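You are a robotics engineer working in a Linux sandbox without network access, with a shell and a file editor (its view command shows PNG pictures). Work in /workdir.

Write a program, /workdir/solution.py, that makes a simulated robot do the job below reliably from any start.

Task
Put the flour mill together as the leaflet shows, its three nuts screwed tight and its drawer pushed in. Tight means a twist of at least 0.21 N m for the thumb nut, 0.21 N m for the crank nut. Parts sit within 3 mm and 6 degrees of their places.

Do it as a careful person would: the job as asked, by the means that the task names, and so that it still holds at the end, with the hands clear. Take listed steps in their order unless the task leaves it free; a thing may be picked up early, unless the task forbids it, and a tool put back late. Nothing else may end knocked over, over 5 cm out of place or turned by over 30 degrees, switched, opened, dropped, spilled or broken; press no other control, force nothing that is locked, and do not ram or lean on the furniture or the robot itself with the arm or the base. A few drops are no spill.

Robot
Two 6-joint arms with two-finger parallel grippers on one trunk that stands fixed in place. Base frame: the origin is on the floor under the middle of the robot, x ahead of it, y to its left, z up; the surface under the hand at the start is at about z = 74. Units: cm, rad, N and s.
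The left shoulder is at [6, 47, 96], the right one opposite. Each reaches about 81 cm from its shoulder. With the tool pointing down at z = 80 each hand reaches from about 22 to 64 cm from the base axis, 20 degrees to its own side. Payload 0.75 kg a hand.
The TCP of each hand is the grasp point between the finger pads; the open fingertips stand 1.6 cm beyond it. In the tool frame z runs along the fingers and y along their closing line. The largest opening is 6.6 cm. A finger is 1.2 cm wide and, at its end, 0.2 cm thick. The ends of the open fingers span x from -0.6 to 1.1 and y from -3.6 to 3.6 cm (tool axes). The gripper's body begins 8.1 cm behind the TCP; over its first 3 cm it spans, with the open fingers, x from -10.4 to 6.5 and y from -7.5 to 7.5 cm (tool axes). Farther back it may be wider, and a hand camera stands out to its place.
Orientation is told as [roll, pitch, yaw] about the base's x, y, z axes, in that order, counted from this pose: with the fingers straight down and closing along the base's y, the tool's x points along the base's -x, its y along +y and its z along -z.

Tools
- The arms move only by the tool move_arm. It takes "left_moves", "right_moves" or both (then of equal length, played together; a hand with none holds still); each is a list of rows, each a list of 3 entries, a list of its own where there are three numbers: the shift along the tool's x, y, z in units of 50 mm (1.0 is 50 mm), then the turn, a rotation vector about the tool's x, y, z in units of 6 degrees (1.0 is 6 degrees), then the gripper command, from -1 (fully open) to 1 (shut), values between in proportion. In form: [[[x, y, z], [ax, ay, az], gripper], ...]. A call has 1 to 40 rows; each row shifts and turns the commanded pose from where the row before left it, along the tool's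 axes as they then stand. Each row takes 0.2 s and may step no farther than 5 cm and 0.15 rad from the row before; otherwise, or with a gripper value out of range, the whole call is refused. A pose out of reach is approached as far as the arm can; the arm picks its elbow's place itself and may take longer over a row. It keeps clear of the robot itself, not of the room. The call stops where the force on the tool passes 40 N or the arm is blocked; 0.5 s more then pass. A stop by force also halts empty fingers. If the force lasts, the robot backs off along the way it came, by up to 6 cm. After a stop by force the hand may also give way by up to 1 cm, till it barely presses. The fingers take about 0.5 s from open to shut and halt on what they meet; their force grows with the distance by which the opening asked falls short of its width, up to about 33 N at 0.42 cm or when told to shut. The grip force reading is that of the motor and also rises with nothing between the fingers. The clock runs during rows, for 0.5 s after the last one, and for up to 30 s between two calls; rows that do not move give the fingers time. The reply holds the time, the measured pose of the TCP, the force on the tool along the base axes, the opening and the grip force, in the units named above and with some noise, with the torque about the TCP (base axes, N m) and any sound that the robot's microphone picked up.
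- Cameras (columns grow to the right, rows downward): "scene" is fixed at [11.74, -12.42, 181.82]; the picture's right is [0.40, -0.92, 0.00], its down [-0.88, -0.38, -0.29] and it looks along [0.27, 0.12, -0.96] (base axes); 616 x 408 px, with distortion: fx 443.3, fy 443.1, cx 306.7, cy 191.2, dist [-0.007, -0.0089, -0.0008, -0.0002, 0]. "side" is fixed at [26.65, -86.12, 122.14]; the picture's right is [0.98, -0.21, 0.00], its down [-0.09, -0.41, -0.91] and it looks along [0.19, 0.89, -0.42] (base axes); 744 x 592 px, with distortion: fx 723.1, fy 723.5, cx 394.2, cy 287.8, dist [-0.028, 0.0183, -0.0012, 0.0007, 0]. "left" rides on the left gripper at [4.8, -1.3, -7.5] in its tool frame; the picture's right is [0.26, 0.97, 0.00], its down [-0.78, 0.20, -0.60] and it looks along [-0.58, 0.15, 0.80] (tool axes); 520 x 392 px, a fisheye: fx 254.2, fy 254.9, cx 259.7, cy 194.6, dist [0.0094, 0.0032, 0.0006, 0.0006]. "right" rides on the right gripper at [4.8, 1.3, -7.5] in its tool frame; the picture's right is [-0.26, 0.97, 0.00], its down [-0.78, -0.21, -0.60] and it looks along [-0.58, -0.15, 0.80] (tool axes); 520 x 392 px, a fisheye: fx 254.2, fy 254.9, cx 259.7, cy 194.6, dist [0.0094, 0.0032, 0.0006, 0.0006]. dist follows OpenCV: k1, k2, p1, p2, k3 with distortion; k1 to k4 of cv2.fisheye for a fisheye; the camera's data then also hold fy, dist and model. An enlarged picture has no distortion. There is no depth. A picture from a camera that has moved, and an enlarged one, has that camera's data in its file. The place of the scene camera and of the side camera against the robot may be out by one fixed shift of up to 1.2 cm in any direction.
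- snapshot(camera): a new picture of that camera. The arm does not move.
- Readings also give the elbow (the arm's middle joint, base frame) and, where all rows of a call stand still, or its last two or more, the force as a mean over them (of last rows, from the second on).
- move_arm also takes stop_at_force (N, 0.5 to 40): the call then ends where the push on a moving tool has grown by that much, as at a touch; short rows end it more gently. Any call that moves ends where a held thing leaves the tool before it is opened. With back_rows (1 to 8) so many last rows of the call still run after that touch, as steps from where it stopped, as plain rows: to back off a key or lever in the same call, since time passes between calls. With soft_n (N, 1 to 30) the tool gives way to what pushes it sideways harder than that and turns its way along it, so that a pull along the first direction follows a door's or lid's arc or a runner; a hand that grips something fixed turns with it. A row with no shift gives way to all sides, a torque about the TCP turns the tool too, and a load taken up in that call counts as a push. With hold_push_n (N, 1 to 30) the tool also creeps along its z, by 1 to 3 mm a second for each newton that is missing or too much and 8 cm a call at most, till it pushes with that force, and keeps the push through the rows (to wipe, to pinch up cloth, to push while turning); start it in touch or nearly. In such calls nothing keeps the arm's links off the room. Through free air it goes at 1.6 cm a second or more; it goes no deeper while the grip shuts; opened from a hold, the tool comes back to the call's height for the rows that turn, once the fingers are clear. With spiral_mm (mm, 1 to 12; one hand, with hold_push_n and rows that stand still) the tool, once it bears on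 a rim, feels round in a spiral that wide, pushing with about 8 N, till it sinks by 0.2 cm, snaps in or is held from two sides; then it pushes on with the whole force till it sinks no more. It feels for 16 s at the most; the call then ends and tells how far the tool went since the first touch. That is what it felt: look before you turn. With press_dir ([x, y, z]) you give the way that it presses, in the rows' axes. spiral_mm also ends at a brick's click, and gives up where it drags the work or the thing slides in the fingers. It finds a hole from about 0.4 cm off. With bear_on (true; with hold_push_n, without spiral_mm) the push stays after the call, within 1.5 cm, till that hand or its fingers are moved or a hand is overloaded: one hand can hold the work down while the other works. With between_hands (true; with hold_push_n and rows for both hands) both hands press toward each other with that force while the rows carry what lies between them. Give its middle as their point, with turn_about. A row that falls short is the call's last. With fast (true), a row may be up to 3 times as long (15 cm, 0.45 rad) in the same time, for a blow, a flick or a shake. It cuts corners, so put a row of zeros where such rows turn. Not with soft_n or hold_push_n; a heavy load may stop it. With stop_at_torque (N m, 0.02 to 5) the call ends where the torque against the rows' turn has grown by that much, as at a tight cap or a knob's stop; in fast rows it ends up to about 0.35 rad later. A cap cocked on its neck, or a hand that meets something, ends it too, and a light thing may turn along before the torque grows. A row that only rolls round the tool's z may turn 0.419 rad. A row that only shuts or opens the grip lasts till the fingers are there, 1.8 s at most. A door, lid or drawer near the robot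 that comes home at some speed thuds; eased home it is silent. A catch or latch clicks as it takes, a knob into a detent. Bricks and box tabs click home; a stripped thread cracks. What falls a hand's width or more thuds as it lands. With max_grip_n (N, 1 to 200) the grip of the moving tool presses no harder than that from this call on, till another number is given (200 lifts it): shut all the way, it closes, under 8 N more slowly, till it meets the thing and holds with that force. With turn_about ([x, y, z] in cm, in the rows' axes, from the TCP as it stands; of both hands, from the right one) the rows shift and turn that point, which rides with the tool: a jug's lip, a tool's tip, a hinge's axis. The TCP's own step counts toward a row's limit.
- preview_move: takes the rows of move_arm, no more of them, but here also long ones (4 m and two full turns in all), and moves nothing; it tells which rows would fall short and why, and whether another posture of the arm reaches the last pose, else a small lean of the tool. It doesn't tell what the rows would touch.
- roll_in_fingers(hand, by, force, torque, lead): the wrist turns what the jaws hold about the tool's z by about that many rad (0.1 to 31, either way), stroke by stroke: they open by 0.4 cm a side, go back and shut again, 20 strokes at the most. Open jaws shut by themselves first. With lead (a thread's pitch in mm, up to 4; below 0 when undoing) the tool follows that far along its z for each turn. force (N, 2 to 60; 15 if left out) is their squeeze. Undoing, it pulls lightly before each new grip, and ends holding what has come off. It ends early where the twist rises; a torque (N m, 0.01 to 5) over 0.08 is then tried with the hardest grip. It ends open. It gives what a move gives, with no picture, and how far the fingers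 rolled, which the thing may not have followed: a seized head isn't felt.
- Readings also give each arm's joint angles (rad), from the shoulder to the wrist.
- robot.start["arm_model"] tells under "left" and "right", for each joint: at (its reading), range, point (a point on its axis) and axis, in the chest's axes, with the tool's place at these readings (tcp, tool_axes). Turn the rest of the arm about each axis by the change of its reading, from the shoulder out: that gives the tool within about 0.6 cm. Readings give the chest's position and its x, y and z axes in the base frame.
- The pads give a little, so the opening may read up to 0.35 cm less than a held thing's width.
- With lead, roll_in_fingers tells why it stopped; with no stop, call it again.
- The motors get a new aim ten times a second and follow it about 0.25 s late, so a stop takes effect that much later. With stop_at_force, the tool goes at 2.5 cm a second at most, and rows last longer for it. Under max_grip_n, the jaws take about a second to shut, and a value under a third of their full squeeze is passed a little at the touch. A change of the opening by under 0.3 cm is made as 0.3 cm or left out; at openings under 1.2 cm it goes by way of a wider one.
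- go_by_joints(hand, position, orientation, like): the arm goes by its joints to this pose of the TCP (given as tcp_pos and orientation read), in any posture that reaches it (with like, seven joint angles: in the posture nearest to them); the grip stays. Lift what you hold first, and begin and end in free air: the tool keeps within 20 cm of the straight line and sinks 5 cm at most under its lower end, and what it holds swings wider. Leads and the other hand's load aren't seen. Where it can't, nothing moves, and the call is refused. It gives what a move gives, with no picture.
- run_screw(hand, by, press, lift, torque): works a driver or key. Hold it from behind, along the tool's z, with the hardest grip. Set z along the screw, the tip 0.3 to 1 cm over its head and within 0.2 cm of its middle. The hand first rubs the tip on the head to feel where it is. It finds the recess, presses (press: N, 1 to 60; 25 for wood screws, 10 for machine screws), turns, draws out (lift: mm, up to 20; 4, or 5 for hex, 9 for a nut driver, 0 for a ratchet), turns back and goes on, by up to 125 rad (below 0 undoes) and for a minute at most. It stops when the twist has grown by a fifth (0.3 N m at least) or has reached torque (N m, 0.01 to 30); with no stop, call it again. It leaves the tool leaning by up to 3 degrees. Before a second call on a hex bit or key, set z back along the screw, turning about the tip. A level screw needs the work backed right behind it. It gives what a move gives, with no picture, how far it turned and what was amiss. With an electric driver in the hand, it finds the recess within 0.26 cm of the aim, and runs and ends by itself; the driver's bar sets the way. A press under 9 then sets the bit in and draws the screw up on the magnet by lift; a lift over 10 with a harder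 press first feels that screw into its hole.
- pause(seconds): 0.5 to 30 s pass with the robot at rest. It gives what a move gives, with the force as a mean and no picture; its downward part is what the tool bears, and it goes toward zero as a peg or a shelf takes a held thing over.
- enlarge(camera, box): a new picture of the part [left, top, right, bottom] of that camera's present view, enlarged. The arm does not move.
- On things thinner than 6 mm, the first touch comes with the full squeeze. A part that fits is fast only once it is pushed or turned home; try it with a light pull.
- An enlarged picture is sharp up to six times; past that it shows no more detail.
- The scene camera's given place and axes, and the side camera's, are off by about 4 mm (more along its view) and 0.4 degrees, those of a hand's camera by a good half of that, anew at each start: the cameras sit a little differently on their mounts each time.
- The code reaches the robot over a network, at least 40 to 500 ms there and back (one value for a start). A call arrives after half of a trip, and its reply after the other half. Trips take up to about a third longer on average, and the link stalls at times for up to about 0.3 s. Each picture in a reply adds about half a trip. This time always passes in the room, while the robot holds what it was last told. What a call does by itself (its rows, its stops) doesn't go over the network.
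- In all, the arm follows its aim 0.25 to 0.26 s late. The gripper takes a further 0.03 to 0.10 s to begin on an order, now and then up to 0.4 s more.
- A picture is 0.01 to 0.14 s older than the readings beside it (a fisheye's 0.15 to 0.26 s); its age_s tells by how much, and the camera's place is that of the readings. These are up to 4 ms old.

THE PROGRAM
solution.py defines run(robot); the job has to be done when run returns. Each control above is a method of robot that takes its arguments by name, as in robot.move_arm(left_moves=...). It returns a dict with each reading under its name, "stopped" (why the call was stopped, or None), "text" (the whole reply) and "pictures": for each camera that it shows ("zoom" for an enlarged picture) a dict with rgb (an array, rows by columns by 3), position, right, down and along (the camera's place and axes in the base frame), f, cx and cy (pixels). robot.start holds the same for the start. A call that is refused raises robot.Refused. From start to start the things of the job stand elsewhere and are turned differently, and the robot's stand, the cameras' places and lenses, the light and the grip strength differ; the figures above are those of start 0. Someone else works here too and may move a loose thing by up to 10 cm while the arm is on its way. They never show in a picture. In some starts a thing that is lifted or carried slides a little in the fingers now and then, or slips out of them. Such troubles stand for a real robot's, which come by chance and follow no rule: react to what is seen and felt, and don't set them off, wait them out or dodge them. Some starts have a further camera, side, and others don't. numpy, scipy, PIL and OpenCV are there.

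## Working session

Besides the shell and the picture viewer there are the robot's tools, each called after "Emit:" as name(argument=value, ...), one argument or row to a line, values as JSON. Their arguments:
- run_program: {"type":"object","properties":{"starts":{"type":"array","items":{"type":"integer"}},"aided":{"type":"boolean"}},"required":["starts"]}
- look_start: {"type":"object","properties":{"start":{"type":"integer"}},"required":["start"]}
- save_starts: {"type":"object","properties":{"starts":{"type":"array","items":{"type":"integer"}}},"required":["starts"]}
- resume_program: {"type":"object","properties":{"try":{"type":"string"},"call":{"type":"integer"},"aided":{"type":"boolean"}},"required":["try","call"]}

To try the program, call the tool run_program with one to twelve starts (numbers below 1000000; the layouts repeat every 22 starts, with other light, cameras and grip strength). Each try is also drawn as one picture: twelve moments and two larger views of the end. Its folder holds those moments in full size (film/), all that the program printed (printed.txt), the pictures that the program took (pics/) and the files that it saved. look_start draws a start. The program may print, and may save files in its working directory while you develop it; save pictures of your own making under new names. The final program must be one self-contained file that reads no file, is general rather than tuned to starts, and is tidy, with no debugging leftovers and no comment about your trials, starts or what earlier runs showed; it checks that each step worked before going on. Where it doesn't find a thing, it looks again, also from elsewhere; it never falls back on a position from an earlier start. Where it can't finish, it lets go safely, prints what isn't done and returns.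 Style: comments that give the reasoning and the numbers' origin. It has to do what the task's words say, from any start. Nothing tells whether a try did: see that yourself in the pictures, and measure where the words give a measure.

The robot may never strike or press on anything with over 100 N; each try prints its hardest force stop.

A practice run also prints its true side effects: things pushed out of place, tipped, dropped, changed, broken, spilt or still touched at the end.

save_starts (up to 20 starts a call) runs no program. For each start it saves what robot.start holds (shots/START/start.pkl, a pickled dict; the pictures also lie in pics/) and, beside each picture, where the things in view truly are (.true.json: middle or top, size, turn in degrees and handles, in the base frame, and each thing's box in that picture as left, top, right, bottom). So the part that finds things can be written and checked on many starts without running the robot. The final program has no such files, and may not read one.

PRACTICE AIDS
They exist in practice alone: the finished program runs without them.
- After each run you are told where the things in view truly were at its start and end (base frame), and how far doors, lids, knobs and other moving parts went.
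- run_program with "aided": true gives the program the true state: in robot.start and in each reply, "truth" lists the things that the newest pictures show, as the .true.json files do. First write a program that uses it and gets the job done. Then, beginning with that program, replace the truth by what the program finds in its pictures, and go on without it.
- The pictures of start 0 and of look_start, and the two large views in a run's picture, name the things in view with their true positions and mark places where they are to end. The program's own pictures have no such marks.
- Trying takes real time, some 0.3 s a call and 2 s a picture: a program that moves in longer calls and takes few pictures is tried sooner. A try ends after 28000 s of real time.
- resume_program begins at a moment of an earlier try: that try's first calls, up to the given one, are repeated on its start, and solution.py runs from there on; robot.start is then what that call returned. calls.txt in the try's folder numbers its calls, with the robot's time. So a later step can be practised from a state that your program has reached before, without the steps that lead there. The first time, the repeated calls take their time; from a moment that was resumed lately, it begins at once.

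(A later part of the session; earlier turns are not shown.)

```bash
cd /workdir; d=$(ls -d runs/* | tail -1); cat $d/printed.txt | cut -c1-900; ls $d/pics; cat $d/calls.txt
```

```text
/workdir/runs/004_start0 2 ['.link', 'solution.py', 'printed.txt', 'pics'] True
dt 0.48 {'stopped': None, 'clock': 0.8, 'right_tcp_pos': [35.19, -2.86, 100.28], 'right_orientation': [-0.014, 0.011, 0.003], 'right_ft_force': [-1.8, -1.9, -0.7], 'right_mean force': [-0.81, -1.03, -0.5], 'right_moment': [-0.04, -0.11, -0.04], 'right_finger_gap': 6.6, 'right_grip_force': 0.1, 'right_joint angles': [0.986, 0.689, 0.0, 0.717, 0.002, 1.752, 0.983], 'right_elbow': [19.11, -27.19, 115.4], "right joints allow a turn about the tool's z of": [1.92, -4.014], 'chest position': [0.01, -0.01, 96.0], 'chest axes': [[1.0, 0.0, 0.0], [0.0, 1.0, 0.0], [0.0, 0.0, 1.0]]} <class 'dict'> []
clock: 0.8
left_tcp_pos: [35.43, 31.8, 109.63]
left_orientation: [0.009, 0.012, 0.0]
left_ft_force: [-1.6, 0.7, -0.7]
left_mean force: [-1.08, 0.44, -0.93]
left_moment: [-0.08, -0.13, 0.01]
left_finger_gap: 6.6
left_grip_force: 0.1
left_joint angles: [0.478, -0.08, 0.0, 1.543, -0.002, 1.693, 0.476]
left_elbow: [9.21, 45.4, 126.39]
right_tcp_pos: [35.19, -2.86, 100.28]
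right_orientation: [-0.014, 0.011, 0.003]
right_ft_force: [-1.8, -1.9, -0.7]
right_mean force: [-0.81, -1.03, -0.5]
right_moment: [-0.04, -0.11, -0.04]
right_finger_gap: 6.6
right_grip_force: 0.1
right_joint angles: [0.986, 0.689, 0.0, 0.717, 0.002, 1.752, 0.983]
right_elbow: [19.11, -27.19, 115.4]
right joints allow a turn about the tool's z of: [1.92, -4.014]
chest position: [0.01, -0.01, 96.0]
chest axes: [[1.0, 0.0, 0.0], [0.0, 1.0, 0.0], [0.0, 0.0, 1.0]]
dt 0.88 {'stopped': None, 'clock': 2.1, 'right_tcp_pos': [35.34, -12.75, 99.99], 'right_orientation': [-0.019, 0.019, 0.003], 'right_ft_force': [6.9, 8.3, 1.8], 'right_moment': [-0.08, 0.16, -0.07], 'right_finger_gap': 6.6, 'right_grip_force': 0.0, 'right_joint angles': [0.862, 0.344, 0.0, 1.304, 0.002, 1.522, 0.857], 'right_elbow': [16.2, -35.11, 122.19], "right joints allow a turn about the tool's z of": [2.094, -3.84], 'chest position': [0.01, -0.01, 96.0], 'chest axes': [[1.0, 0.0, 0.0], [0.0, 1.0, 0.0], [0.0, 0.0, 1.0]]} <class 'dict'> []
clock: 2.1
left_tcp_pos: [35.43, 31.8, 109.63]
left_orientation: [0.009, 0.012, 0.0]
left_ft_force: [-1.9, 1.3, -0.3]
left_moment: [-0.07, -0.12, -0.03]
left_finger_gap: 6.6
left_grip_force: 0.0
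left_joint angles: [0.478, -0.08, 0.0, 1.543, -0.002, 1.693, 0.476]
left_elbow: [9.21, 45.4, 126.39]
right_tcp_pos: [35.34, -12.75, 99.99]
right_orientation: [-0.019, 0.019, 0.003]
right_ft_force: [6.9, 8.3, 1.8]
right_moment: [-0.08, 0.16, -0.07]
right_finger_gap: 6.6
right_grip_force: 0.0
right_joint angles: [0.862, 0.344, 0.0, 1.304, 0.002, 1.522, 0.857]
right_elbow: [16.2, -35.11, 122.19]
right joints allow a turn about the tool's z of: [2.094, -3.84]
chest position: [0.01, -0.01, 96.0]
chest axes: [[1.0, 0.0, 0.0], [0.0, 1.0, 0.0], [0.0, 0.0, 1.0]]
dt 0.56 {'stopped': None, 'clock': 2.9, 'right_tcp_pos': [35.29, -12.79, 99.92], 'right_orientation': [-0.021, 0.019, 0.003], 'right_ft_force': [7.3, 8.7, 0.9], 'right_mean force': [7.11, 8.83, 1.86], 'right_moment': [-0.17, 0.13, -0.02], 'right_finger_gap': 6.6, 'right_grip_force': 0.0, 'right_joint angles': [0.862, 0.344, 0.0, 1.307, 0.002, 1.52, 0.857], 'right_elbow': [16.2, -35.11, 122.19], "right joints allow a turn about the tool's z of": [2.094, -3.84], 'chest position': [0.01, -0.01, 96.0], 'chest axes': [[1.0, 0.0, 0.0], [0.0, 1.0, 0.0], [0.0, 0.0, 1.0]]} <class 'dict'> []
dt 0.81 {'stopped': None, 'clock': 4.4, 'right_tcp_pos': [35.29, -12.8, 99.93], 'right_orientation': [-0.021, 0.019, 0.003], 'right_ft_force': [7.0, 7.8, 1.8], 'right_mean force': [6.9, 8.41, 1.43], 'right_moment': [-0.1, 0.15, -0.04], 'right_finger_gap': 6.6, 'right_grip_force': 0.1, 'right_joint angles': [0.862, 0.342, 0.0, 1.307, 0.002, 1.52, 0.857], 'right_elbow': [16.19, -35.1, 122.29], 'chest position': [0.01, -0.01, 96.0], 'chest axes': [[1.0, 0.0, 0.0], [0.0, 1.0, 0.0], [0.0, 0.0, 1.0]]} <class 'dict'> []
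clock: 4.4
left_tcp_pos: [35.43, 31.8, 109.64]
left_orientation: [0.009, 0.012, 0.0]
left_ft_force: [-0.7, 0.7, -0.3]
left_mean force: [-1.07, 0.64, -1.19]
left_moment: [-0.08, -0.07, -0.01]
left_finger_gap: 6.6
left_grip_force: 0.0
left_joint angles: [0.478, -0.079, 0.0, 1.541, -0.002, 1.695, 0.476]
left_elbow: [9.21, 45.4, 126.39]
right_tcp_pos: [35.29, -12.8, 99.93]
right_orientation: [-0.021, 0.019, 0.003]
right_ft_force: [7.0, 7.8, 1.8]
right_mean force: [6.9, 8.41, 1.43]
right_moment: [-0.1, 0.15, -0.04]
right_finger_gap: 6.6
right_grip_force: 0.1
right_joint angles: [0.862, 0.342, 0.0, 1.307, 0.002, 1.52, 0.857]
right_elbow: [16.19, -35.1, 122.29]
chest position: [0.01, -0.01, 96.0]
chest axes: [[1.0, 0.0, 0.0], [0.0, 1.0, 0.0], [0.0, 0.0, 1.0]]
dt 0.45 {'stopped': None, 'clock': 5.2, 'right_tcp_pos': [35.28, -12.81, 99.94], 'right_orientation': [-0.021, 0.019, 0.003], 'right_ft_force': [1.9, 3.9, 0.2], 'right_moment': [-0.07, 0.1, -0.02], 'right_finger_gap': 6.6, 'right_grip_force': 0.1, 'right_joint angles': [0.862, 0.342, 0.0, 1.307, 0.002, 1.52, 0.857], 'right_elbow': [16.19, -35.1, 122.29], "right joints allow a turn about the tool's z of": [2.094, -3.84], 'chest position': [0.01, -0.01, 96.0], 'chest axes': [[1.0, 0.0, 0.0], [0.0, 1.0, 0.0], [0.0, 0.0, 1.0]]} <class 'dict'> []
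dt 1.02 {'stopped': None, 'clock': 5.9, 'right_tcp_pos': [35.27, -12.79, 99.95], 'right_orientation': [-0.019, 0.019, 0.005], 'right_ft_force': [1.9, 2.5, -1.2], 'right_moment': [0.01, 0.08, 0.0], 'right_finger_gap': 6.6, 'right_grip_force': 0.0, 'right_joint angles': [0.862, 0.342, 0.0, 1.307, 0.002, 1.52, 0.857], 'right_elbow': [16.19, -35.1, 122.29], "right joints allow a turn about the tool's z of": [2.094, -3.84], 'chest position': [0.01, -0.01, 96.0], 'chest axes': [[1.0, 0.0, 0.0], [0.0, 1.0, 0.0], [0.0, 0.0, 1.0]]} <class 'dict'> []
dt 0.52 {'stopped': None, 'clock': 6.7, 'right_tcp_pos': [35.17, -12.71, 99.96], 'right_orientation': [-0.019, 0.018, 0.007], 'right_ft_force': [0.0, 0.8, -1.5], 'right_moment': [0.08, 0.04, 0.03], 'right_finger_gap': 6.6, 'right_grip_force': 0.0, 'right_joint angles': [0.866, 0.342, 0.0, 1.307, 0.002, 1.52, 0.857], 'right_elbow': [16.19, -35.1, 122.29], "right joints allow a turn about the tool's z of": [2.094, -3.84], 'chest position': [0.01, -0.01, 96.0], 'chest axes': [[1.0, 0.0, 0.0], [0.0, 1.0, 0.0], [0.0, 0.0, 1.0]]} <class 'dict'> []
dt 0.56 {'stopped': None, 'clock': 7.4, 'right_tcp_pos': [35.18, -12.71, 99.98], 'right_orientation': [-0.019, 0.018, 0.007], 'right_ft_force': [0.2, -1.6, -3.0], 'right_moment': [0.08, 0.0, 0.02], 'right_finger_gap': 6.6, 'right_grip_force': 0.1, 'right_joint angles': [0.866, 0.342, 0.0, 1.307, 0.002, 1.52, 0.857], 'right_elbow': [16.09, -35.09, 122.29], "right joints allow a turn about the tool's z of": [2.094, -3.84], 'chest position': [0.01, -0.01, 96.0], 'chest axes': [[1.0, 0.0, 0.0], [0.0, 1.0, 0.0], [0.0, 0.0, 1.0]]} <class 'dict'> []
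dt 0.57 {'stopped': None, 'clock': 8.2, 'right_tcp_pos': [35.11, -12.63, 100.03], 'right_orientation': [-0.019, 0.018, 0.007], 'right_ft_force': [-2.5, -2.7, -3.2], 'right_moment': [0.06, 0.02, 0.01], 'right_finger_gap': 6.6, 'right_grip_force': 0.1, 'right_joint angles': [0.867, 0.342, 0.0, 1.306, 0.002, 1.52, 0.859], 'right_elbow': [16.09, -35.09, 122.29], "right joints allow a turn about the tool's z of": [2.094, -3.84], 'chest position': [0.01, -0.01, 96.0], 'chest axes': [[1.0, 0.0, 0.0], [0.0, 1.0, 0.0], [0.0, 0.0, 1.0]]} <class 'dict'> []
dt 0.51 {'stopped': None, 'clock': 8.9, 'right_tcp_pos': [35.23, -12.49, 100.25], 'right_orientation': [-0.014, 0.012, 0.007], 'right_ft_force': [-2.7, -3.9, -2.4], 'right_moment': [0.18, -0.09, 0.02], 'right_finger_gap': 6.6, 'right_grip_force': 0.0, 'right_joint angles': [0.867, 0.342, 0.0, 1.299, 0.002, 1.52, 0.86], 'right_elbow': [16.09, -35.09, 122.29], "right joints allow a turn about the tool's z of": [2.094, -3.84], 'chest position': [0.01, -0.01, 96.0], 'chest axes': [[1.0, 0.0, 0.0], [0.0, 1.0, 0.0], [0.0, 0.0, 1.0]]} <class 'dict'> []
dt 0.98 {'stopped': None, 'taken': ''} <class 'dict'> ['right']
taken
dt 0.85 {'stopped': None, '3.73 times; it has an f, cx and cy of its own': ''} <class 'dict'> ['zoom']
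3.73 times; it has an f, cx and cy of its own {'position': array([ 30.66, -11.14, 107.73]), 'right': array([ 0.2502,  0.968 , -0.0163]), 'down': array([ 0.7842, -0.1927,  0.5899]), 'along': array([ 0.5678, -0.1604, -0.8073]), 'f': 948.4, 'cx': 237.7, 'cy': 442.6, 'age_s': 0.168}
dt 0.88 {'stopped': None, '0.77 times; it has an f, cx and cy of its own': ''} <class 'dict'> ['zoom']
0.77 times; it has an f, cx and cy of its own {'position': array([ 30.66, -11.14, 107.73]), 'right': array([ 0.2502,  0.968 , -0.0163]), 'down': array([ 0.7842, -0.1927,  0.5899]), 'along': array([ 0.5679, -0.1604, -0.8073]), 'f': 194.7, 'cx': 259.1, 'cy': 331.2, 'age_s': 0.181}
{'stopped': None, 'text': 'right hand would fall short: row 1 (row 1: the arm is stretched; short by 36.3 cm and 0.0 rad; no clear posture reaches the last pose from here)', 'right hand would fall short': 'row 1 (row 1: the arm is stretched; short by 36.3 cm and 0.0 rad; no clear posture reaches the last pose from here)', 'pictures': {}}
dt 1.35 {'stopped': None, 'clock': 10.4, 'right_tcp_pos': [40.07, -29.97, 99.02], 'right_orientation': [-0.014, 0.023, -0.002], 'right_ft_force': [8.1, 4.7, 0.5], 'right_moment': [-0.06, 0.16, -0.02], 'right_finger_gap': 6.6, 'right_grip_force': 0.1, 'right_joint angles': [0.464, 0.112, 0.0, 1.665, -0.002, 1.391, 0.466], 'right_elbow': [14.3, -42.8, 125.11], 'chest position': [0.01, -0.01, 96.0], 'chest axes': [[1.0, 0.0, 0.0], [0.0, 1.0, 0.0], [0.0, 0.0, 1.0]]} <class 'dict'> []
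clock: 10.4
left_tcp_pos: [35.43, 31.8, 109.64]
left_orientation: [0.009, 0.012, 0.0]
left_ft_force: [-0.7, 0.0, -1.4]
left_moment: [-0.08, -0.07, 0.03]
left_finger_gap: 6.6
left_grip_force: 0.2
left_joint angles: [0.478, -0.079, 0.0, 1.541, -0.002, 1.695, 0.476]
left_elbow: [9.21, 45.4, 126.39]
right_tcp_pos: [40.07, -29.97, 99.02]
right_orientation: [-0.014, 0.023, -0.002]
right_ft_force: [8.1, 4.7, 0.5]
right_moment: [-0.06, 0.16, -0.02]
right_finger_gap: 6.6
right_grip_force: 0.1
right_joint angles: [0.464, 0.112, 0.0, 1.665, -0.002, 1.391, 0.466]
right_elbow: [14.3, -42.8, 125.11]
chest position: [0.01, -0.01, 96.0]
chest axes: [[1.0, 0.0, 0.0], [0.0, 1.0, 0.0], [0.0, 0.0, 1.0]]
dt 0.98 {'stopped': None, 'clock': 11.6, 'right_tcp_pos': [40.04, -29.98, 99.0], 'right_orientation': [-0.014, 0.023, -0.002], 'right_ft_force': [5.9, 3.3, -0.9], 'right_mean force': [6.52, 3.2, 0.08], 'right_moment': [0.05, 0.02, -0.01], 'right_finger_gap': 0.0, 'right_grip_force': 23.8, 'right_joint angles': [0.464, 0.112, 0.0, 1.667, -0.002, 1.391, 0.466], 'right_elbow': [14.3, -42.9, 125.19], "right joints allow a turn about the tool's z of": [2.443, -3.491], 'chest position': [0.01, -0.01, 96.0], 'chest axes': [[1.0, 0.0, 0.0], [0.0, 1.0, 0.0], [0.0, 0.0, 1.0]]} <class 'dict'> []
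dt 0.84 {'stopped': None, '3.73 times; it has an f, cx and cy of its own': ''} <class 'dict'> ['zoom']
3.73 times; it has an f, cx and cy of its own {'position': array([ 35.57, -28.56, 106.55]), 'right': array([ 0.2581,  0.9659, -0.0195]), 'down': array([ 0.7889, -0.1991,  0.5814]), 'along': array([ 0.5577, -0.1654, -0.8133]), 'f': 948.4, 'cx': 237.7, 'cy': 442.6, 'age_s': 0.17}
000_left.json
000_left.png
000_right.json
000_right.png
000_scene.json
000_scene.png
000_side.json
000_side.png
012_right.json
012_right.png
013_zoom.json
013_zoom.png
014_zoom.json
014_zoom.png
019_zoom.json
019_zoom.png
1 0.8 s move_arm
2 2.1 s move_arm
3 2.9 s move_arm
4 4.4 s pause
5 5.2 s move_arm
6 5.9 s move_arm
7 6.7 s move_arm
8 7.4 s move_arm
9 8.2 s move_arm
10 8.9 s move_arm
11 9.0 s snapshot
12 9.1 s enlarge
13 9.2 s enlarge
14 9.2 s preview_move
15 10.4 s go_by_joints
16 11.6 s move_arm
17 11.7 s enlarge
```

```bash
cd /workdir/runs/004_start0/pics; python3 -c "
from PIL import Image
W=Image.new('RGB',(1040,784))
for j,n in enumerate(['012_right','013_zoom','014_zoom','019_zoom']): 
    im=Image.open(n+'.png'); print(im.size); W.paste(im,((j%2)*520,(j//2)*392))
W.resize((1560,1176),Image.LANCZOS).save('/tmp/a.png')
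"; cd /workdir; python3 -c "
import json,glob,collections
S=collections.defaultdict(set)
for f in glob.glob('shots/*/pics/*.true.json'):
    for t in json.load(open(f))['things']:
        S[t['name']].add((tuple(t['size']),tuple(t['foot_top_z']), tuple(k for k in t if k not in ('name','centre','size','yaw','tilt','foot_top_z','box'))))
for k,v in S.items(): print(k,v)
"
```

```text
(520, 392)
(520, 520)
(520, 520)
(520, 520)
flour mill base {((17.0, 12.4, 19.0), (74.0, 93.0), ())}
flour drawer {((6.8, 12.1, 4.4), (74.0, 78.4), ())}
bushing {((2.6, 2.6, 1.9), (76.0, 77.9), ())}
spindle {((2.0, 2.0, 15.5), (74.4, 89.9), ())}
cone burr {((4.1, 4.1, 3.2), (76.0, 79.2), ())}
burr housing {((13.6, 5.8, 4.6), (74.0, 78.6), ())}
hopper {((8.8, 8.8, 5.3), (74.0, 79.3), ())}
spacer {((1.6, 1.6, 8.8), (76.0, 84.8), ())}
bridge bar {((13.8, 3.0, 1.0), (76.7, 77.7), ())}
crank {((11.9, 2.6, 5.8), (74.0, 79.8), ())}
thumb nut {((2.8, 2.8, 1.5), (74.0, 75.5), ())}
crank nut {((2.9, 2.9, 2.7), (76.0, 78.7), ())}
mill parts board {((25.0, 22.0, 4.0), (74.0, 78.0), ())}
flour mill leaflet {((42.0, 19.3, 26.5), (74.0, 100.5), ())}
```

View /tmp/a.png

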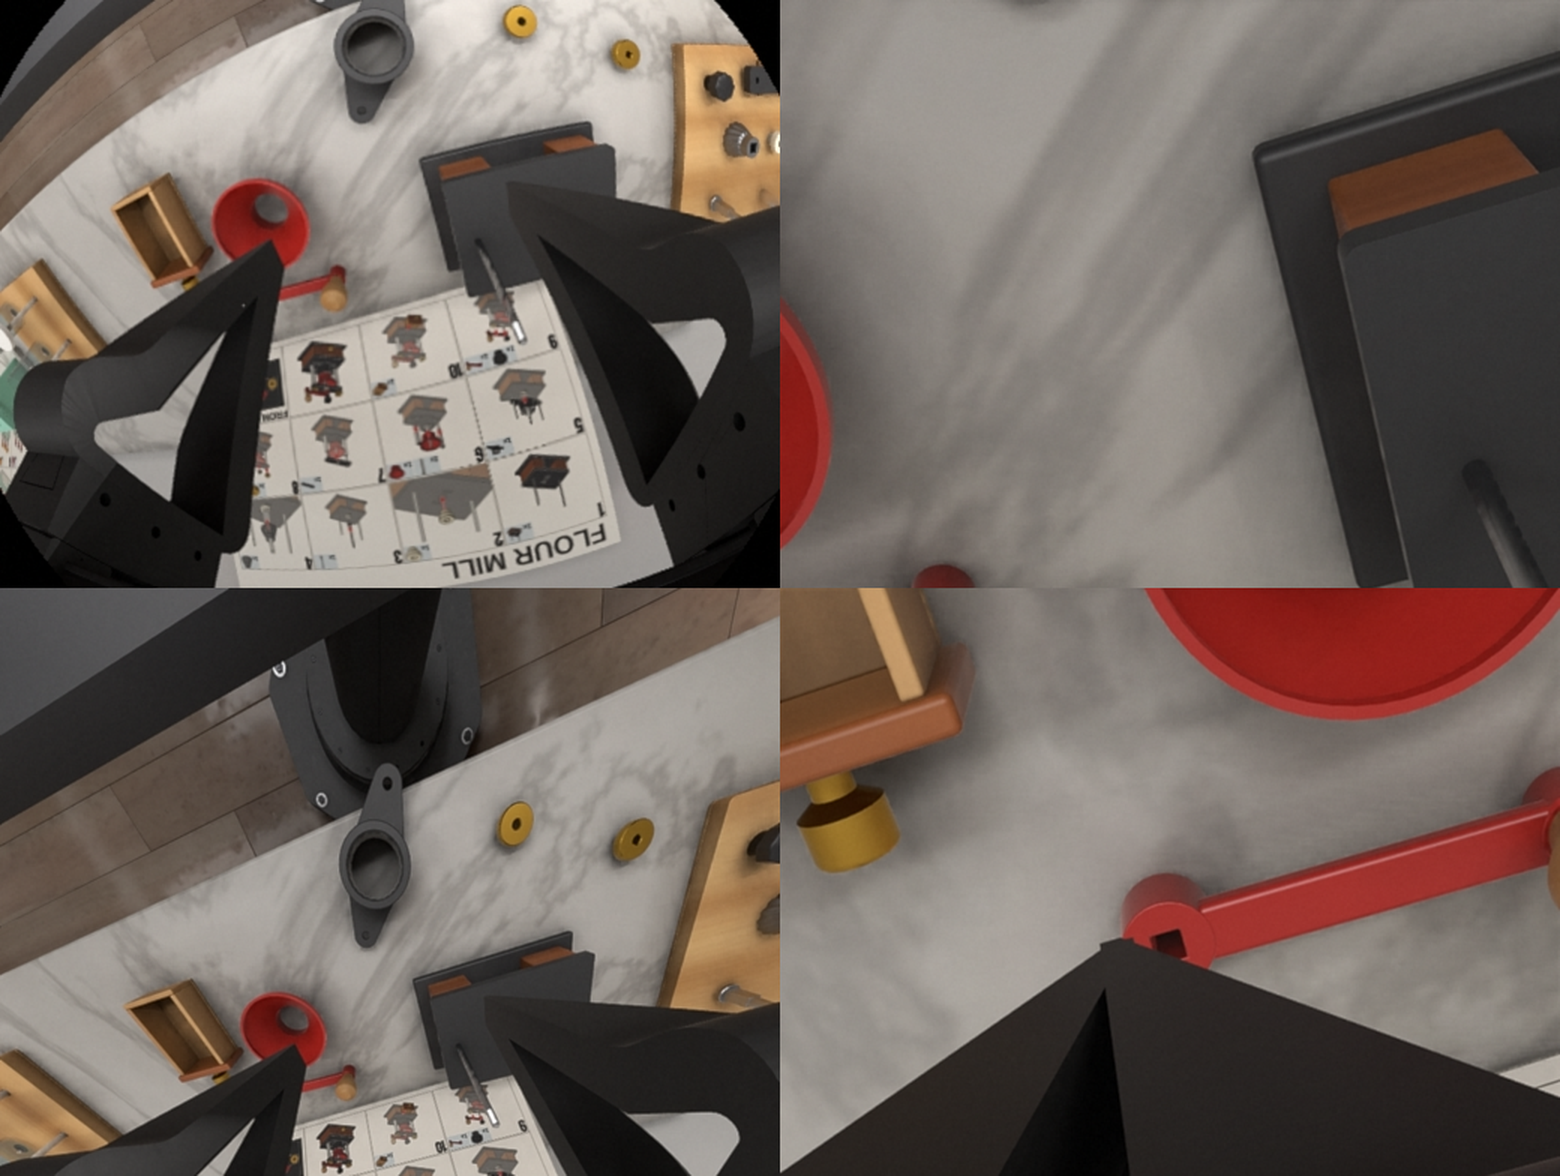

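Emit:
look_start(
  start=10,
)

```text
clock: 0.0
left_tcp_pos: [41.76, 76.57, 100.61]
left_orientation: [-0.011, 0.014, 0.005]
left_ft_force: [-0.6, -0.3, 0.5]
left_moment: [-0.06, -0.01, -0.01]
left_finger_gap: 6.6
left_grip_force: 0.1
left_joint angles: [-0.691, 0.384, 0.0, 1.22, 0.0, 1.555, -0.686]
left_elbow: [18.9, 57.7, 121.61]
right_tcp_pos: [30.06, -18.55, 110.88]
right_orientation: [-0.009, 0.007, 0.003]
right_ft_force: [-0.5, -0.2, 0.6]
right_moment: [-0.04, 0.01, 0.01]
right_finger_gap: 6.6
right_grip_force: 0.1
right_joint angles: [0.869, 0.068, 0.0, 1.325, 0.0, 1.761, 0.866]
right_elbow: [11.1, -40.89, 125.5]
chest position: [0.01, -0.02, 96.0]
chest axes: [[1.0, 0.0, 0.0], [0.0, 1.0, 0.0], [0.0, 0.0, 1.0]]
pictures: runs/005_start10/pics/000_scene.png, runs/005_start10/pics/000_right.png, runs/005_start10/pics/000_left.png, runs/005_start10/pics/000_side.png
```

View /workdir/runs/005_start10/pics/000_side.png

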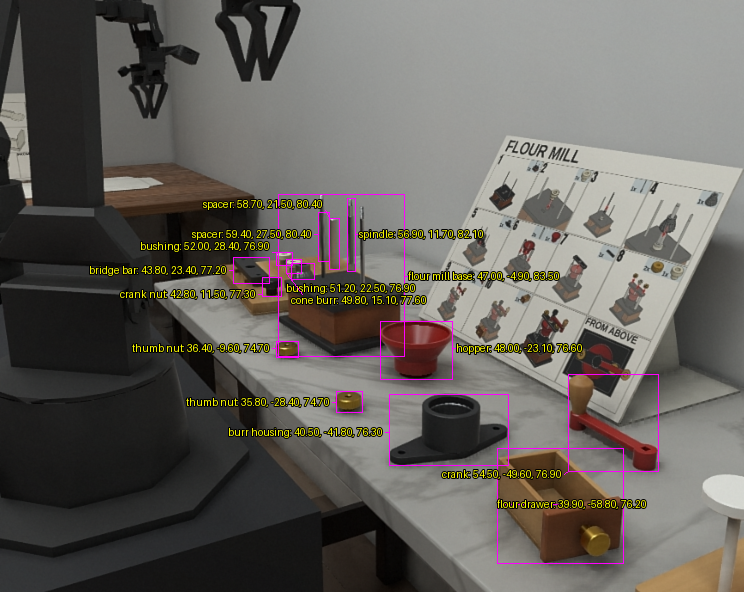

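```bash
cd /workdir; python3 -c "
import pickle, json, numpy as np, os
from PIL import Image
ims=[Image.fromarray(pickle.load(open(f'shots/{i}/start.pkl','rb'))['pictures']['side']['rgb']).resize((400,318)) for i in range(20)]
W=Image.new('RGB',(2000,318*4))
for j in range(20): W.paste(ims[j],((j%5)*400,(j//5)*318))
W.save(f'/tmp/m0.png')
for i in range(22):
  for j in (i,i+22):
    if j>39: continue
    s=pickle.load(open(f'shots/{j}/start.pkl','rb'))
    th={}
    for c in s['pictures']:
        for t in json.load(open(f'shots/{j}/pics/000_{c}.true.json'))['things']:
            th[t['name']]=t
    print(j, s['pictures']['side']['position'], [(k[-8:],th[k]['centre'][:2],th[k]['yaw']) for k in ('flour mill base','flour mill leaflet','spindle','cone burr') if k in th])
"
```

```text
0 [ 26.65 -86.12 122.14] [('ill base', [46.5, -2.0], -92.0), ('spindle', [52.5, 22.8], -93.0), ('one burr', [45.1, 25.7], -93.0)]
22 [ 11.66 -81.19 129.9 ] [('ill base', [46.5, -1.9], -92.0), ('spindle', [52.5, 22.8], -93.0), ('one burr', [45.1, 25.7], -93.0)]
1 [  3.93 -87.72 121.31] [('ill base', [47.1, 3.9], -89.0), ('spindle', [47.0, 24.8], -100.0), ('one burr', [40.0, 28.5], -100.0)]
23 [-23.57 155.67 133.63] [('ill base', [47.1, 3.9], -89.0), ('spindle', [46.9, 24.8], -100.0), ('one burr', [40.0, 28.6], -100.0)]
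2 [  3.66 -96.89 113.43] [('ill base', [45.9, -8.0], -90.0), ('spindle', [59.9, 13.7], -92.0), ('one burr', [52.5, 16.5], -92.0)]
24 [   9.85 -100.54  108.01] [('ill base', [45.9, -8.0], -90.0), ('spindle', [59.9, 13.7], -92.0), ('one burr', [52.5, 16.5], -92.0)]
3 [  6.62  95.73 108.72] [('ill base', [46.1, 8.0], -90.0), ('spindle', [52.5, 33.5], -89.0), ('one burr', [44.9, 35.8], -89.0)]
25 [  4.92 -74.01 129.96] [('ill base', [46.1, 8.0], -90.0), ('spindle', [52.4, 33.5], -89.0), ('one burr', [44.9, 35.8], -89.0)]
4 [ -3.04 -78.83 121.02] [('ill base', [51.4, 9.4], -93.0), ('spindle', [52.9, 32.1], -88.0), ('one burr', [45.3, 34.2], -88.0)]
26 [ 14.33 -84.36 123.57] [('ill base', [51.4, 9.4], -93.0), ('spindle', [52.9, 32.1], -88.0), ('one burr', [45.3, 34.3], -88.0)]
5 [ -5.89 -97.61 127.63] [('ill base', [47.0, -11.5], -90.0), ('spindle', [48.6, 12.3], -84.0), ('one burr', [40.9, 14.0], -84.0)]
27 [   5.04 -105.1   117.78] [('ill base', [47.0, -11.5], -90.0), ('spindle', [48.6, 12.3], -84.0), ('one burr', [40.9, 14.0], -84.0)]
6 [  -6.01 -119.28  131.07] [('ill base', [46.8, -6.4], -90.0), (' leaflet', [64.9, -27.0], -90.0), ('spindle', [47.5, 14.4], -84.0), ('one burr', [39.8, 16.1], -84.0)]
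28 [ 22.57 -93.19 115.35] [('ill base', [46.8, -6.4], -90.0), ('spindle', [47.5, 14.4], -84.0), ('one burr', [39.8, 16.1], -84.0)]
7 [-12.32 113.77 135.81] [('ill base', [47.3, 8.7], -89.0), ('spindle', [51.9, 27.8], -82.0), ('one burr', [44.1, 29.3], -82.0)]
29 [  8.09 -84.73 116.3 ] [('ill base', [47.3, 8.7], -89.0), (' leaflet', [64.9, -12.0], -90.0), ('spindle', [51.9, 27.9], -82.0), ('one burr', [44.1, 29.3], -82.0)]
8 [ 15.67 -85.94 113.43] [('ill base', [45.5, 0.8], -88.0), ('spindle', [46.6, 21.8], -94.0), ('one burr', [39.3, 24.8], -94.0)]
30 [   1.98 -116.78  125.15] [('ill base', [45.5, 0.8], -88.0), ('spindle', [46.6, 21.8], -94.0), ('one burr', [39.3, 24.8], -94.0)]
9 [ -4.25 -88.94 126.86] [('ill base', [46.2, -5.5], -90.0), ('spindle', [45.0, 18.5], -90.0), ('one burr', [37.5, 21.0], -90.0)]
31 [ 16.69 -95.02 127.1 ] [('ill base', [46.2, -5.5], -90.0), ('spindle', [45.0, 18.6], -89.0), ('one burr', [37.5, 21.0], -89.0)]
10 [  -0.88 -102.84  112.2 ] [('ill base', [47.0, -4.9], 93.0), ('spindle', [56.9, 11.7], -97.0), ('one burr', [49.8, 15.1], -97.0)]
32 [   7.17 -103.46  120.52] [('ill base', [47.0, -4.9], 93.0), ('spindle', [56.9, 11.7], -97.0), ('one burr', [49.8, 15.1], -97.0)]
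11 [  -2.82 -125.37  143.95] [('ill base', [51.1, -12.0], -90.0), ('spindle', [55.1, 12.4], -83.0), ('one burr', [47.3, 14.0], -83.0)]
33 [  25.5  -103.23  118.38] [('ill base', [51.1, -12.0], -90.0), ('spindle', [55.1, 12.4], -83.0), ('one burr', [47.3, 14.0], -83.0)]
12 [  3.67 119.17 123.12] [('ill base', [56.1, 3.0], -90.0), (' leaflet', [74.5, -16.0], -92.0), ('spindle', [59.1, 26.0], -98.0), ('one burr', [52.0, 29.5], -98.0)]
34 [ 20.65  85.82 124.29] [('ill base', [56.1, 3.0], -90.0), ('spindle', [59.1, 26.0], -98.0), ('one burr', [52.0, 29.5], -98.0)]
13 [ 13.14 -98.05 107.45] [('ill base', [46.1, -2.0], -90.0), ('spindle', [45.9, 23.2], -90.0), ('one burr', [38.4, 25.7], -90.0)]
35 [ 18.72 -94.42 125.61] [('ill base', [46.1, -2.0], -90.0), ('spindle', [45.9, 23.2], -90.0), ('one burr', [38.4, 25.7], -90.0)]
14 [  12.67 -102.16  116.11] [('ill base', [44.4, -4.6], -90.0), (' leaflet', [63.6, -20.1], -89.0), ('spindle', [59.4, 21.6], -79.0), ('one burr', [51.5, 22.6], -79.0)]
36 [ -2.77 -94.76 124.49] [('ill base', [44.4, -4.6], -90.0), (' leaflet', [63.6, -20.1], -89.0), ('spindle', [59.4, 21.6], -79.0), ('one burr', [51.6, 22.6], -79.0)]
15 [ 24.9  -95.38 113.81] [('ill base', [54.3, 1.6], -90.0), ('spindle', [66.5, 22.3], -92.0), ('one burr', [59.1, 25.0], -92.0)]
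37 [  3.3  -87.87 113.68] [('ill base', [54.3, 1.6], -90.0), ('spindle', [66.5, 22.3], -92.0), ('one burr', [59.1, 25.0], -92.0)]
16 [  -8.16 -128.27  120.43] [('ill base', [50.7, -14.6], -87.0), ('spindle', [63.9, 10.0], -70.0), ('one burr', [56.0, 9.8], -70.0)]
38 [ 19.83 -97.85 123.89] [('ill base', [50.7, -14.6], -87.0), ('spindle', [63.9, 10.0], -70.0), ('one burr', [56.0, 9.8], -70.0)]
17 [ -4.65  -5.63 216.62] [('ill base', [47.0, -1.3], -87.0), ('spindle', [60.3, 22.4], -82.0), ('one burr', [52.5, 23.9], -82.0)]
39 [ -16.35 -120.42  126.7 ] [('ill base', [47.0, -1.3], -87.0), ('spindle', [60.3, 22.5], -82.0), ('one burr', [52.5, 23.9], -82.0)]
18 [ -3.78 -85.73 119.7 ] [('ill base', [46.9, -2.8], -89.0), ('spindle', [55.5, 17.5], -88.0), ('one burr', [47.9, 19.8], -88.0)]
19 [ 27.37 -84.58 126.53] [('ill base', [57.2, 10.8], -92.0), ('spindle', [67.3, 29.5], -95.0), ('one burr', [60.0, 32.6], -95.0)]
20 [  9.66  79.98 115.45] [('ill base', [54.2, 2.5], -90.0), ('spindle', [58.6, 23.0], -83.0), ('one burr', [50.9, 24.6], -83.0)]
21 [ 19.31 -97.62 115.36] [('ill base', [46.0, -8.9], -90.0), ('spindle', [52.3, 22.2], -85.0), ('one burr', [44.6, 24.0], -85.0)]
```

View /tmp/m0.png

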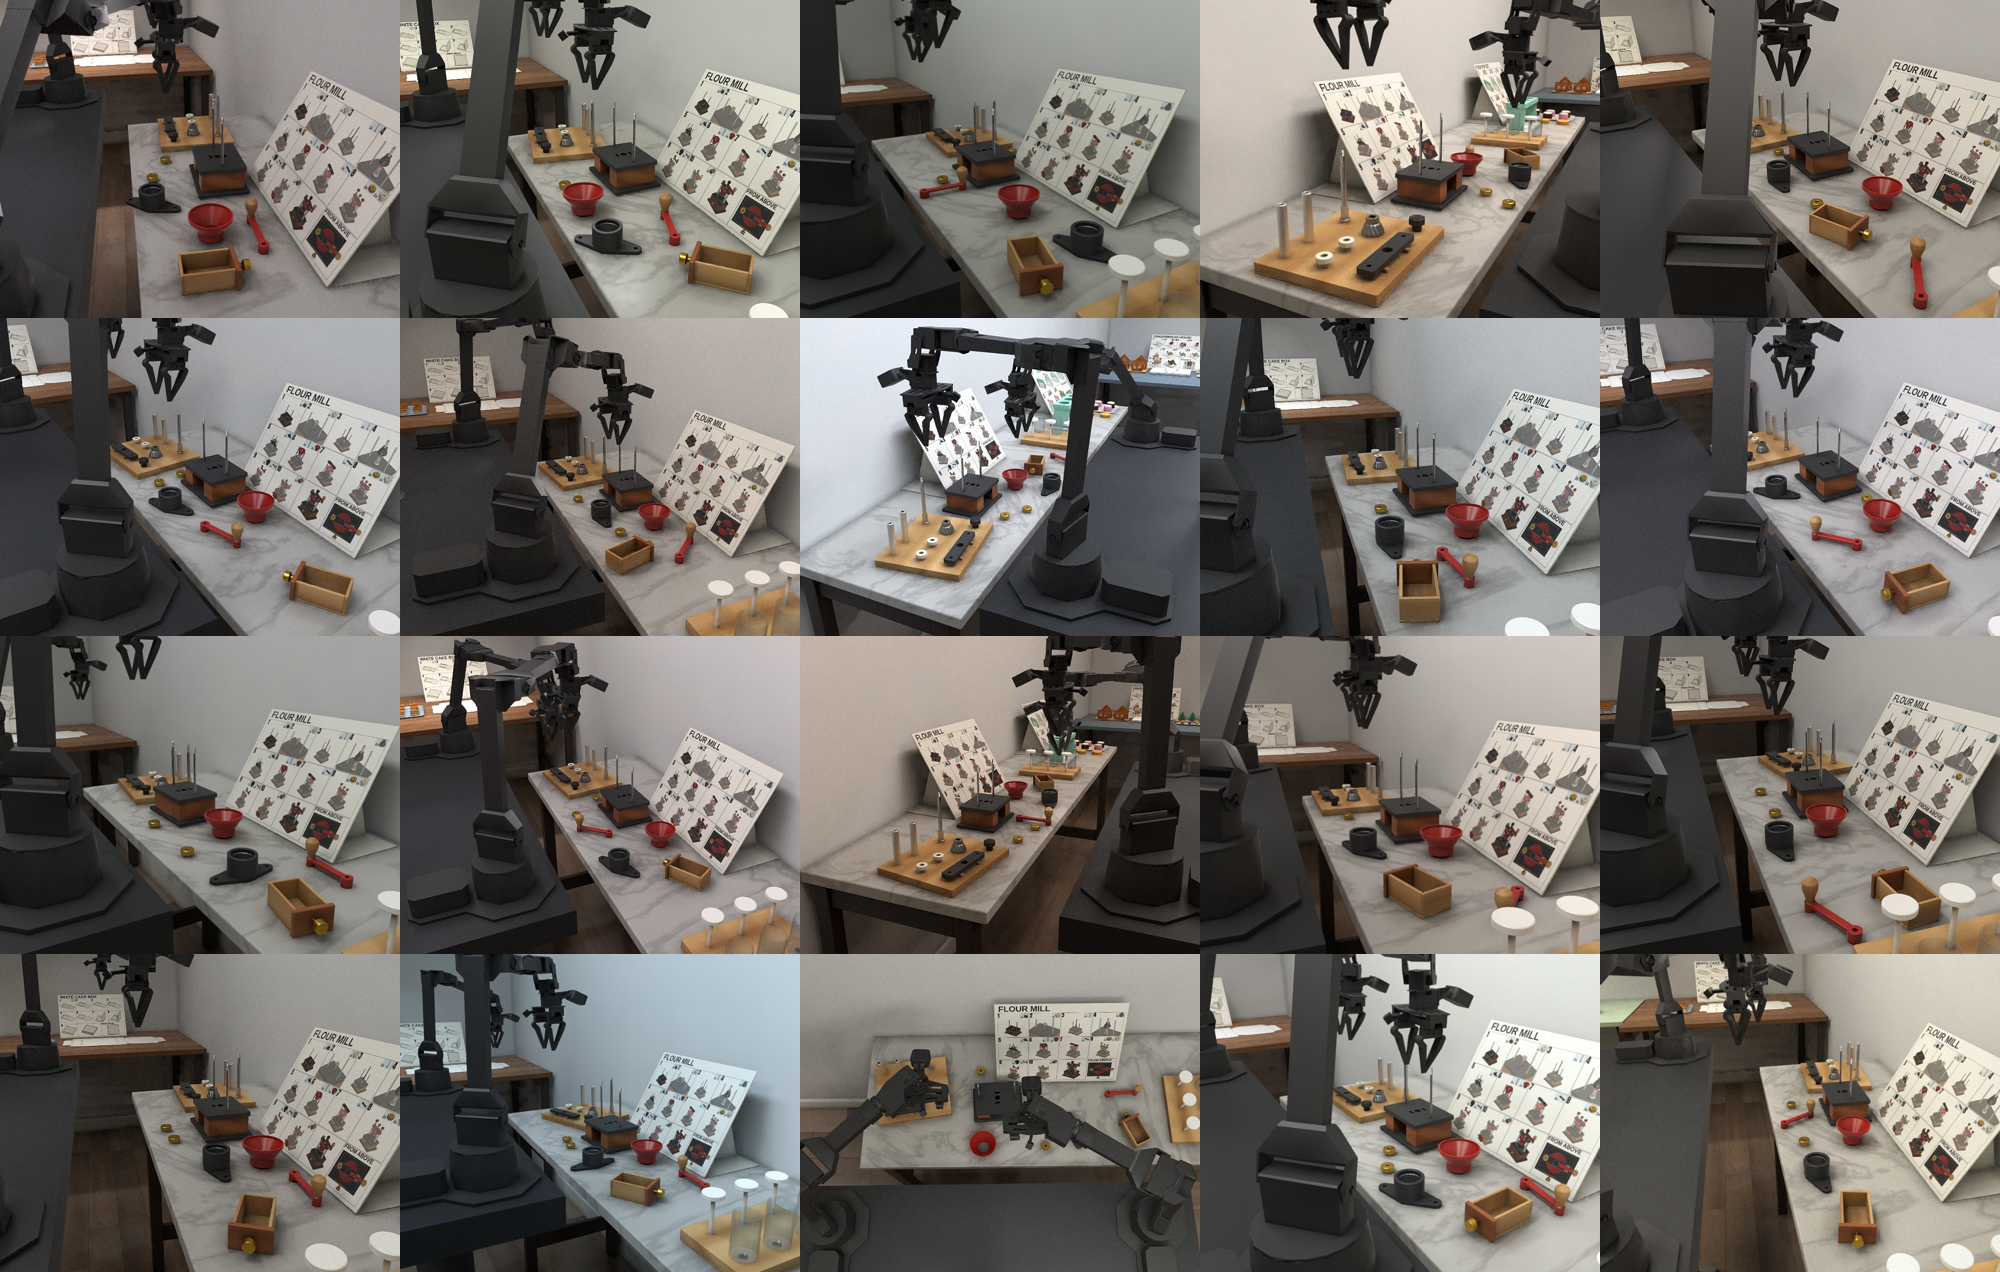

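```bash
mkdir -p /workdir/dev; cd /workdir/dev; cat > kin0.py <<'EOF'
import numpy as np, pickle, time
from scipy.spatial.transform import Rotation as Rot
np.set_printoptions(precision=3, suppress=True, linewidth=200)
DOWN=np.diag([-1.,1,-1])
def rv(v): return Rot.from_rotvec(v).as_matrix()
def vr(R): return Rot.from_matrix(R).as_rotvec()
def pose(R=None,p=(0,0,0)):
    T=np.eye(4)
    if R is not None: T[:3,:3]=R
    T[:3,3]=p; return T
def inv(T): return pose(T[:3,:3].T,-T[:3,:3].T@T[:3,3])
def rpy(a): return Rot.from_euler('xyz',a).as_matrix()@DOWN
def to_rpy(R): return Rot.from_matrix(R@DOWN).as_euler('xyz')
def tool(p,az=0,tilt=0,roll=0):
    az,tilt,roll=np.radians([az,tilt,roll])
    return pose(rv([0,0,az])@rv([0,-tilt,0])@DOWN@rv([0,0,roll]),p)
J6=[0,1,3,4,5,6]
class Kin:
    def __init__(s,start,side):
        m=start['arm_model'][side]; c=np.array([0,0,96.])
        s.at=np.array(m['at'])[J6]; s.pt=np.array(m['point'])[J6]+c; s.ax=np.array(m['axis'])[J6]; s.ax/=np.linalg.norm(s.ax,axis=1)[:,None]
        s.T0=pose(Rot.from_matrix(np.array(m['tool_axes']).T).as_matrix(),np.array(m['tcp'])+c); s.rng=np.array(m['range'])[J6]
    def chain(s,q):
        T=np.eye(4); P=[];A=[];Ts=[]
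        for i in range(6):
            P.append(T[:3,:3]@s.pt[i]+T[:3,3]); A.append(T[:3,:3]@s.ax[i])
            R=rv(s.ax[i]*(q[i]-s.at[i])); T=T@pose(R,s.pt[i]-R@s.pt[i]); Ts.append(T)
        return T@s.T0,np.array(P),np.array(A)
    def fk(s,q): return s.chain(q)[0]
    def jac(s,q):
        T,P,A=s.chain(q); return np.vstack([np.cross(A,T[:3,3]-P).T,A.T])
    def ik(s,T,q):
        q=np.array(q,float)
        for _ in range(50):
            F=s.fk(q); e=np.r_[T[:3,3]-F[:3,3],20*vr(T[:3,:3]@F[:3,:3].T)]
            if np.abs(e).max()<1e-4: break
            J=s.jac(q); J[3:]*=20
            d=np.linalg.solve(J.T@J+1e-2*np.eye(6),J.T@e); q+=d*min(1,0.3/np.abs(d).max())
        return q
class Arm:
    def __init__(s,robot,side,log):
        s.r=robot; s.side=side; s.kin=Kin(robot.start,side) if 'arm_model' in robot.start else None; s.log=log; s.g=-1; s.take(robot.start); s.cmd=s.T.copy()
    def take(s,r):
        s.last=r
        s.T=pose(rpy(r[s.side+'_orientation']),r[s.side+'_tcp_pos']); s.q=np.array(r[s.side+'_joint angles'])[J6]
        s.F=np.array(r.get(s.side+'_mean force',r[s.side+'_ft_force'])); s.M=np.array(r[s.side+'_moment']); s.gap=r[s.side+'_finger_gap']
    def note(s,tag):
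        s.log.append(dict(tag=tag,side=s.side,cmd=s.cmd.copy(),T=s.T,q=s.q,F=s.F,M=s.M,gap=s.gap,clock=s.last['clock'],stopped=s.last['stopped']))
    def joints(s,T,tag='j'):
        q=s.kin.ik(T,s.q)
        r=s.r.go_by_joints(hand=s.side,position=list(map(float,T[:3,3])),orientation=list(map(float,to_rpy(T[:3,:3]))),like=list(map(float,np.insert(q,2,0))))
        s.cmd=T.copy(); s.take(r); s.note(tag); return r
    def rows(s,T,step=4.0,turn=0.14,n=None):
        d=T[:3,3]-s.cmd[:3,3]; w=vr(s.cmd[:3,:3].T@T[:3,:3])
        n=n or int(max(1,np.ceil(max(np.linalg.norm(d)/step,np.linalg.norm(w)/turn))))
        R=s.cmd[:3,:3]; out=[]
        for i in range(n):
            out.append([list(map(float,R.T@d/n/5)),list(map(float,w/n/np.radians(6))),float(s.g)]); R=R@rv(w/n)
        return out
    def go(s,T,tag='m',still=0,step=4.0,n=None,**kw):
        rows=s.rows(T,step,n=n)+[[[0,0,0],[0,0,0],float(s.g)]]*still
        for i in range(0,len(rows),40):
            r=s.r.move_arm(**{s.side+'_moves':rows[i:i+40]},**kw)
        s.cmd=T.copy(); s.take(r); s.note(tag); return r
    def by(s,d,**kw):
        T=s.cmd.copy(); T[:3,3]+=d; return s.go(T,**kw)
    def grip(s,g,**kw):
        s.g=g; return s.go(s.cmd,tag='g',still=1,**kw)
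def project(p,X):
    import cv2
    X=np.atleast_2d(X).astype(float); R=np.array([p['right'],p['down'],p['along']]); c=(X-np.array(p['position']))@R.T
    x,y=c[:,0]/c[:,2],c[:,1]/c[:,2]
    if p.get('model')=='fisheye':
        r=np.hypot(c[:,0],c[:,1]); t=np.arctan2(r,c[:,2]); k=p['dist']; td=t*(1+k[0]*t**2+k[1]*t**4+k[2]*t**6+k[3]*t**8)
        x,y=c[:,0]/r*td,c[:,1]/r*td
    elif 'dist' in p:
        k=p['dist']; r2=x*x+y*y; g=1+k[0]*r2+k[1]*r2*r2+k[4]*r2**3
        x,y=x*g+2*k[2]*x*y+k[3]*(r2+2*x*x),y*g+k[2]*(r2+2*y*y)+2*k[3]*x*y
    return np.c_[p['f']*x+p['cx'],p.get('fy',p['f'])*y+p['cy']]
EOF
cd ..; cat > solution.py <<'EOF'
import sys; sys.path.insert(0,'/workdir/dev')
from kin0 import *
def run(robot):
    log=[]; R=Arm(robot,'right',log)
    T=tool([42,-8,100],az=10,tilt=30)
    R.joints(T); print(R.T, R.q, R.kin.ik(T,R.q))
    for ax in range(3):
        for sgn,n in ((1,10),(-1,16),(1,6)):
            for i in range(n):
                d=np.zeros(3); d[ax]=0.1*sgn
                R.by(d,tag=f'ax{ax}',still=2)
    for ax in range(3):
        for sgn,n in ((1,6),(-1,10),(1,4)):
            for i in range(n):
                d=np.zeros(3); d[ax]=0.01*sgn
                R.go(R.cmd@pose(rv(d)),tag=f'rot{ax}',still=2)
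    rng=np.random.default_rng(0)
    for i in range(40):
        T=tool([rng.uniform(32,48),rng.uniform(-40,-8),rng.uniform(99,108)],az=rng.uniform(-30,60),tilt=rng.uniform(0,30),roll=rng.uniform(-30,30))
        q=R.kin.ik(T,R.q)
        if q[2]<0.35: continue
        R.go(T,tag='rand',still=3)
    pickle.dump(log,open('log.pkl','wb'))
    for b in ([-100,-100,100,100],[200,0,260,60],[200,0,230,30],[100,100,400,150]):
        try:
            r=robot.enlarge(camera='right',box=b); p=r['pictures']['zoom']; print(b,r['text'],p['f'],p['cx'],p['cy'],p['rgb'].shape)
        except robot.Refused as e: print(b,'refused',e)
EOF
```

```text
(no output)
```

Emit:
run_program(
  starts=[0],
)

```text
start 0: the program ran to its end; ended at 280 s after 201 calls; force stops 0; side effects: none; picture: runs/006_start0/film.png
truly, at the start (base frame, cm): flour mill base middle [46.5, -2.0, 83.5], turned -92.0 degrees; flour drawer middle [38.0, -36.5, 76.2], turned 87.0 degrees; bushing middle [46.3, 39.1, 76.9], turned -93.0 degrees; bushing middle [46.0, 33.1, 76.9], turned -93.0 degrees; spindle middle [52.5, 22.8, 82.1], turned -93.0 degrees; cone burr middle [45.1, 25.7, 77.6], turned -93.0 degrees; burr housing middle [29.4, -10.7, 76.3], turned -30.0 degrees; hopper middle [39.7, -24.7, 76.6], turned -153.0 degrees; spacer middle [53.8, 38.8, 80.4], turned -93.0 degrees; spacer middle [53.5, 32.8, 80.4], turned -93.0 degrees; bridge bar middle [38.5, 33.5, 77.2], turned -93.0 degrees; crank middle [48.8, -26.3, 76.9], turned 87.0 degrees; thumb nut middle [34.8, 11.6, 74.7], turned 65.0 degrees; thumb nut middle [30.4, 1.7, 74.7], turned -32.0 degrees; crank nut middle [38.4, 21.5, 77.3], turned 87.0 degrees; mill parts board middle [45.9, 30.1, 76.0],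 turned -93.0 degrees
truly, at the end (base frame, cm): flour mill base middle [46.5, -2.0, 83.5], turned -92.0 degrees; flour drawer middle [38.0, -36.5, 76.2], turned 87.0 degrees; bushing middle [46.3, 39.1, 76.9], turned -93.0 degrees; bushing middle [46.0, 33.1, 76.9], turned -93.0 degrees; spindle middle [52.5, 22.8, 82.1], turned -93.0 degrees; cone burr middle [45.1, 25.7, 77.6], turned -93.0 degrees; burr housing middle [29.4, -10.7, 76.3], turned -30.0 degrees; hopper middle [39.7, -24.7, 76.6], turned -153.0 degrees; spacer middle [53.8, 38.8, 80.4], turned -93.0 degrees; spacer middle [53.5, 32.8, 80.4], turned -93.0 degrees; bridge bar middle [38.5, 33.5, 77.2], turned -93.0 degrees; crank middle [48.8, -26.3, 76.9], turned 87.0 degrees; thumb nut middle [34.8, 11.6, 74.7], turned 65.0 degrees; thumb nut middle [30.4, 1.7, 74.7], turned -32.0 degrees; crank nut middle [38.4, 21.5, 77.3], turned 87.0 degrees; flour mill leaflet middle [64.9, -21.7, 87.3], turned -89.0 degrees
[[-0.867 -0.17   0.469 41.93 ]
 [-0.16   0.985  0.061 -7.94 ]
 [-0.472 -0.022 -0.881 98.11 ]
 [ 0.     0.     0.     1.   ]] [ 0.958  0.386  1.381 -0.408  1.065  0.923] [ 0.959  0.352  1.38  -0.416  1.061  0.924]
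[-100, -100, 100, 100] refused -100 is not a number from 0 to 520
[200, 0, 260, 60] 5.26 times; it has an f, cx and cy of its own 1337.0 458.3 1296.7 (520, 520, 3)
[200, 0, 230, 30] 7.63 times; it has an f, cx and cy of its own 1939.8 681.2 1931.2 (520, 520, 3)
[100, 100, 400, 150] 1.45 times; it has an f, cx and cy of its own 368.9 281.3 375.6 (520, 520, 3)
```

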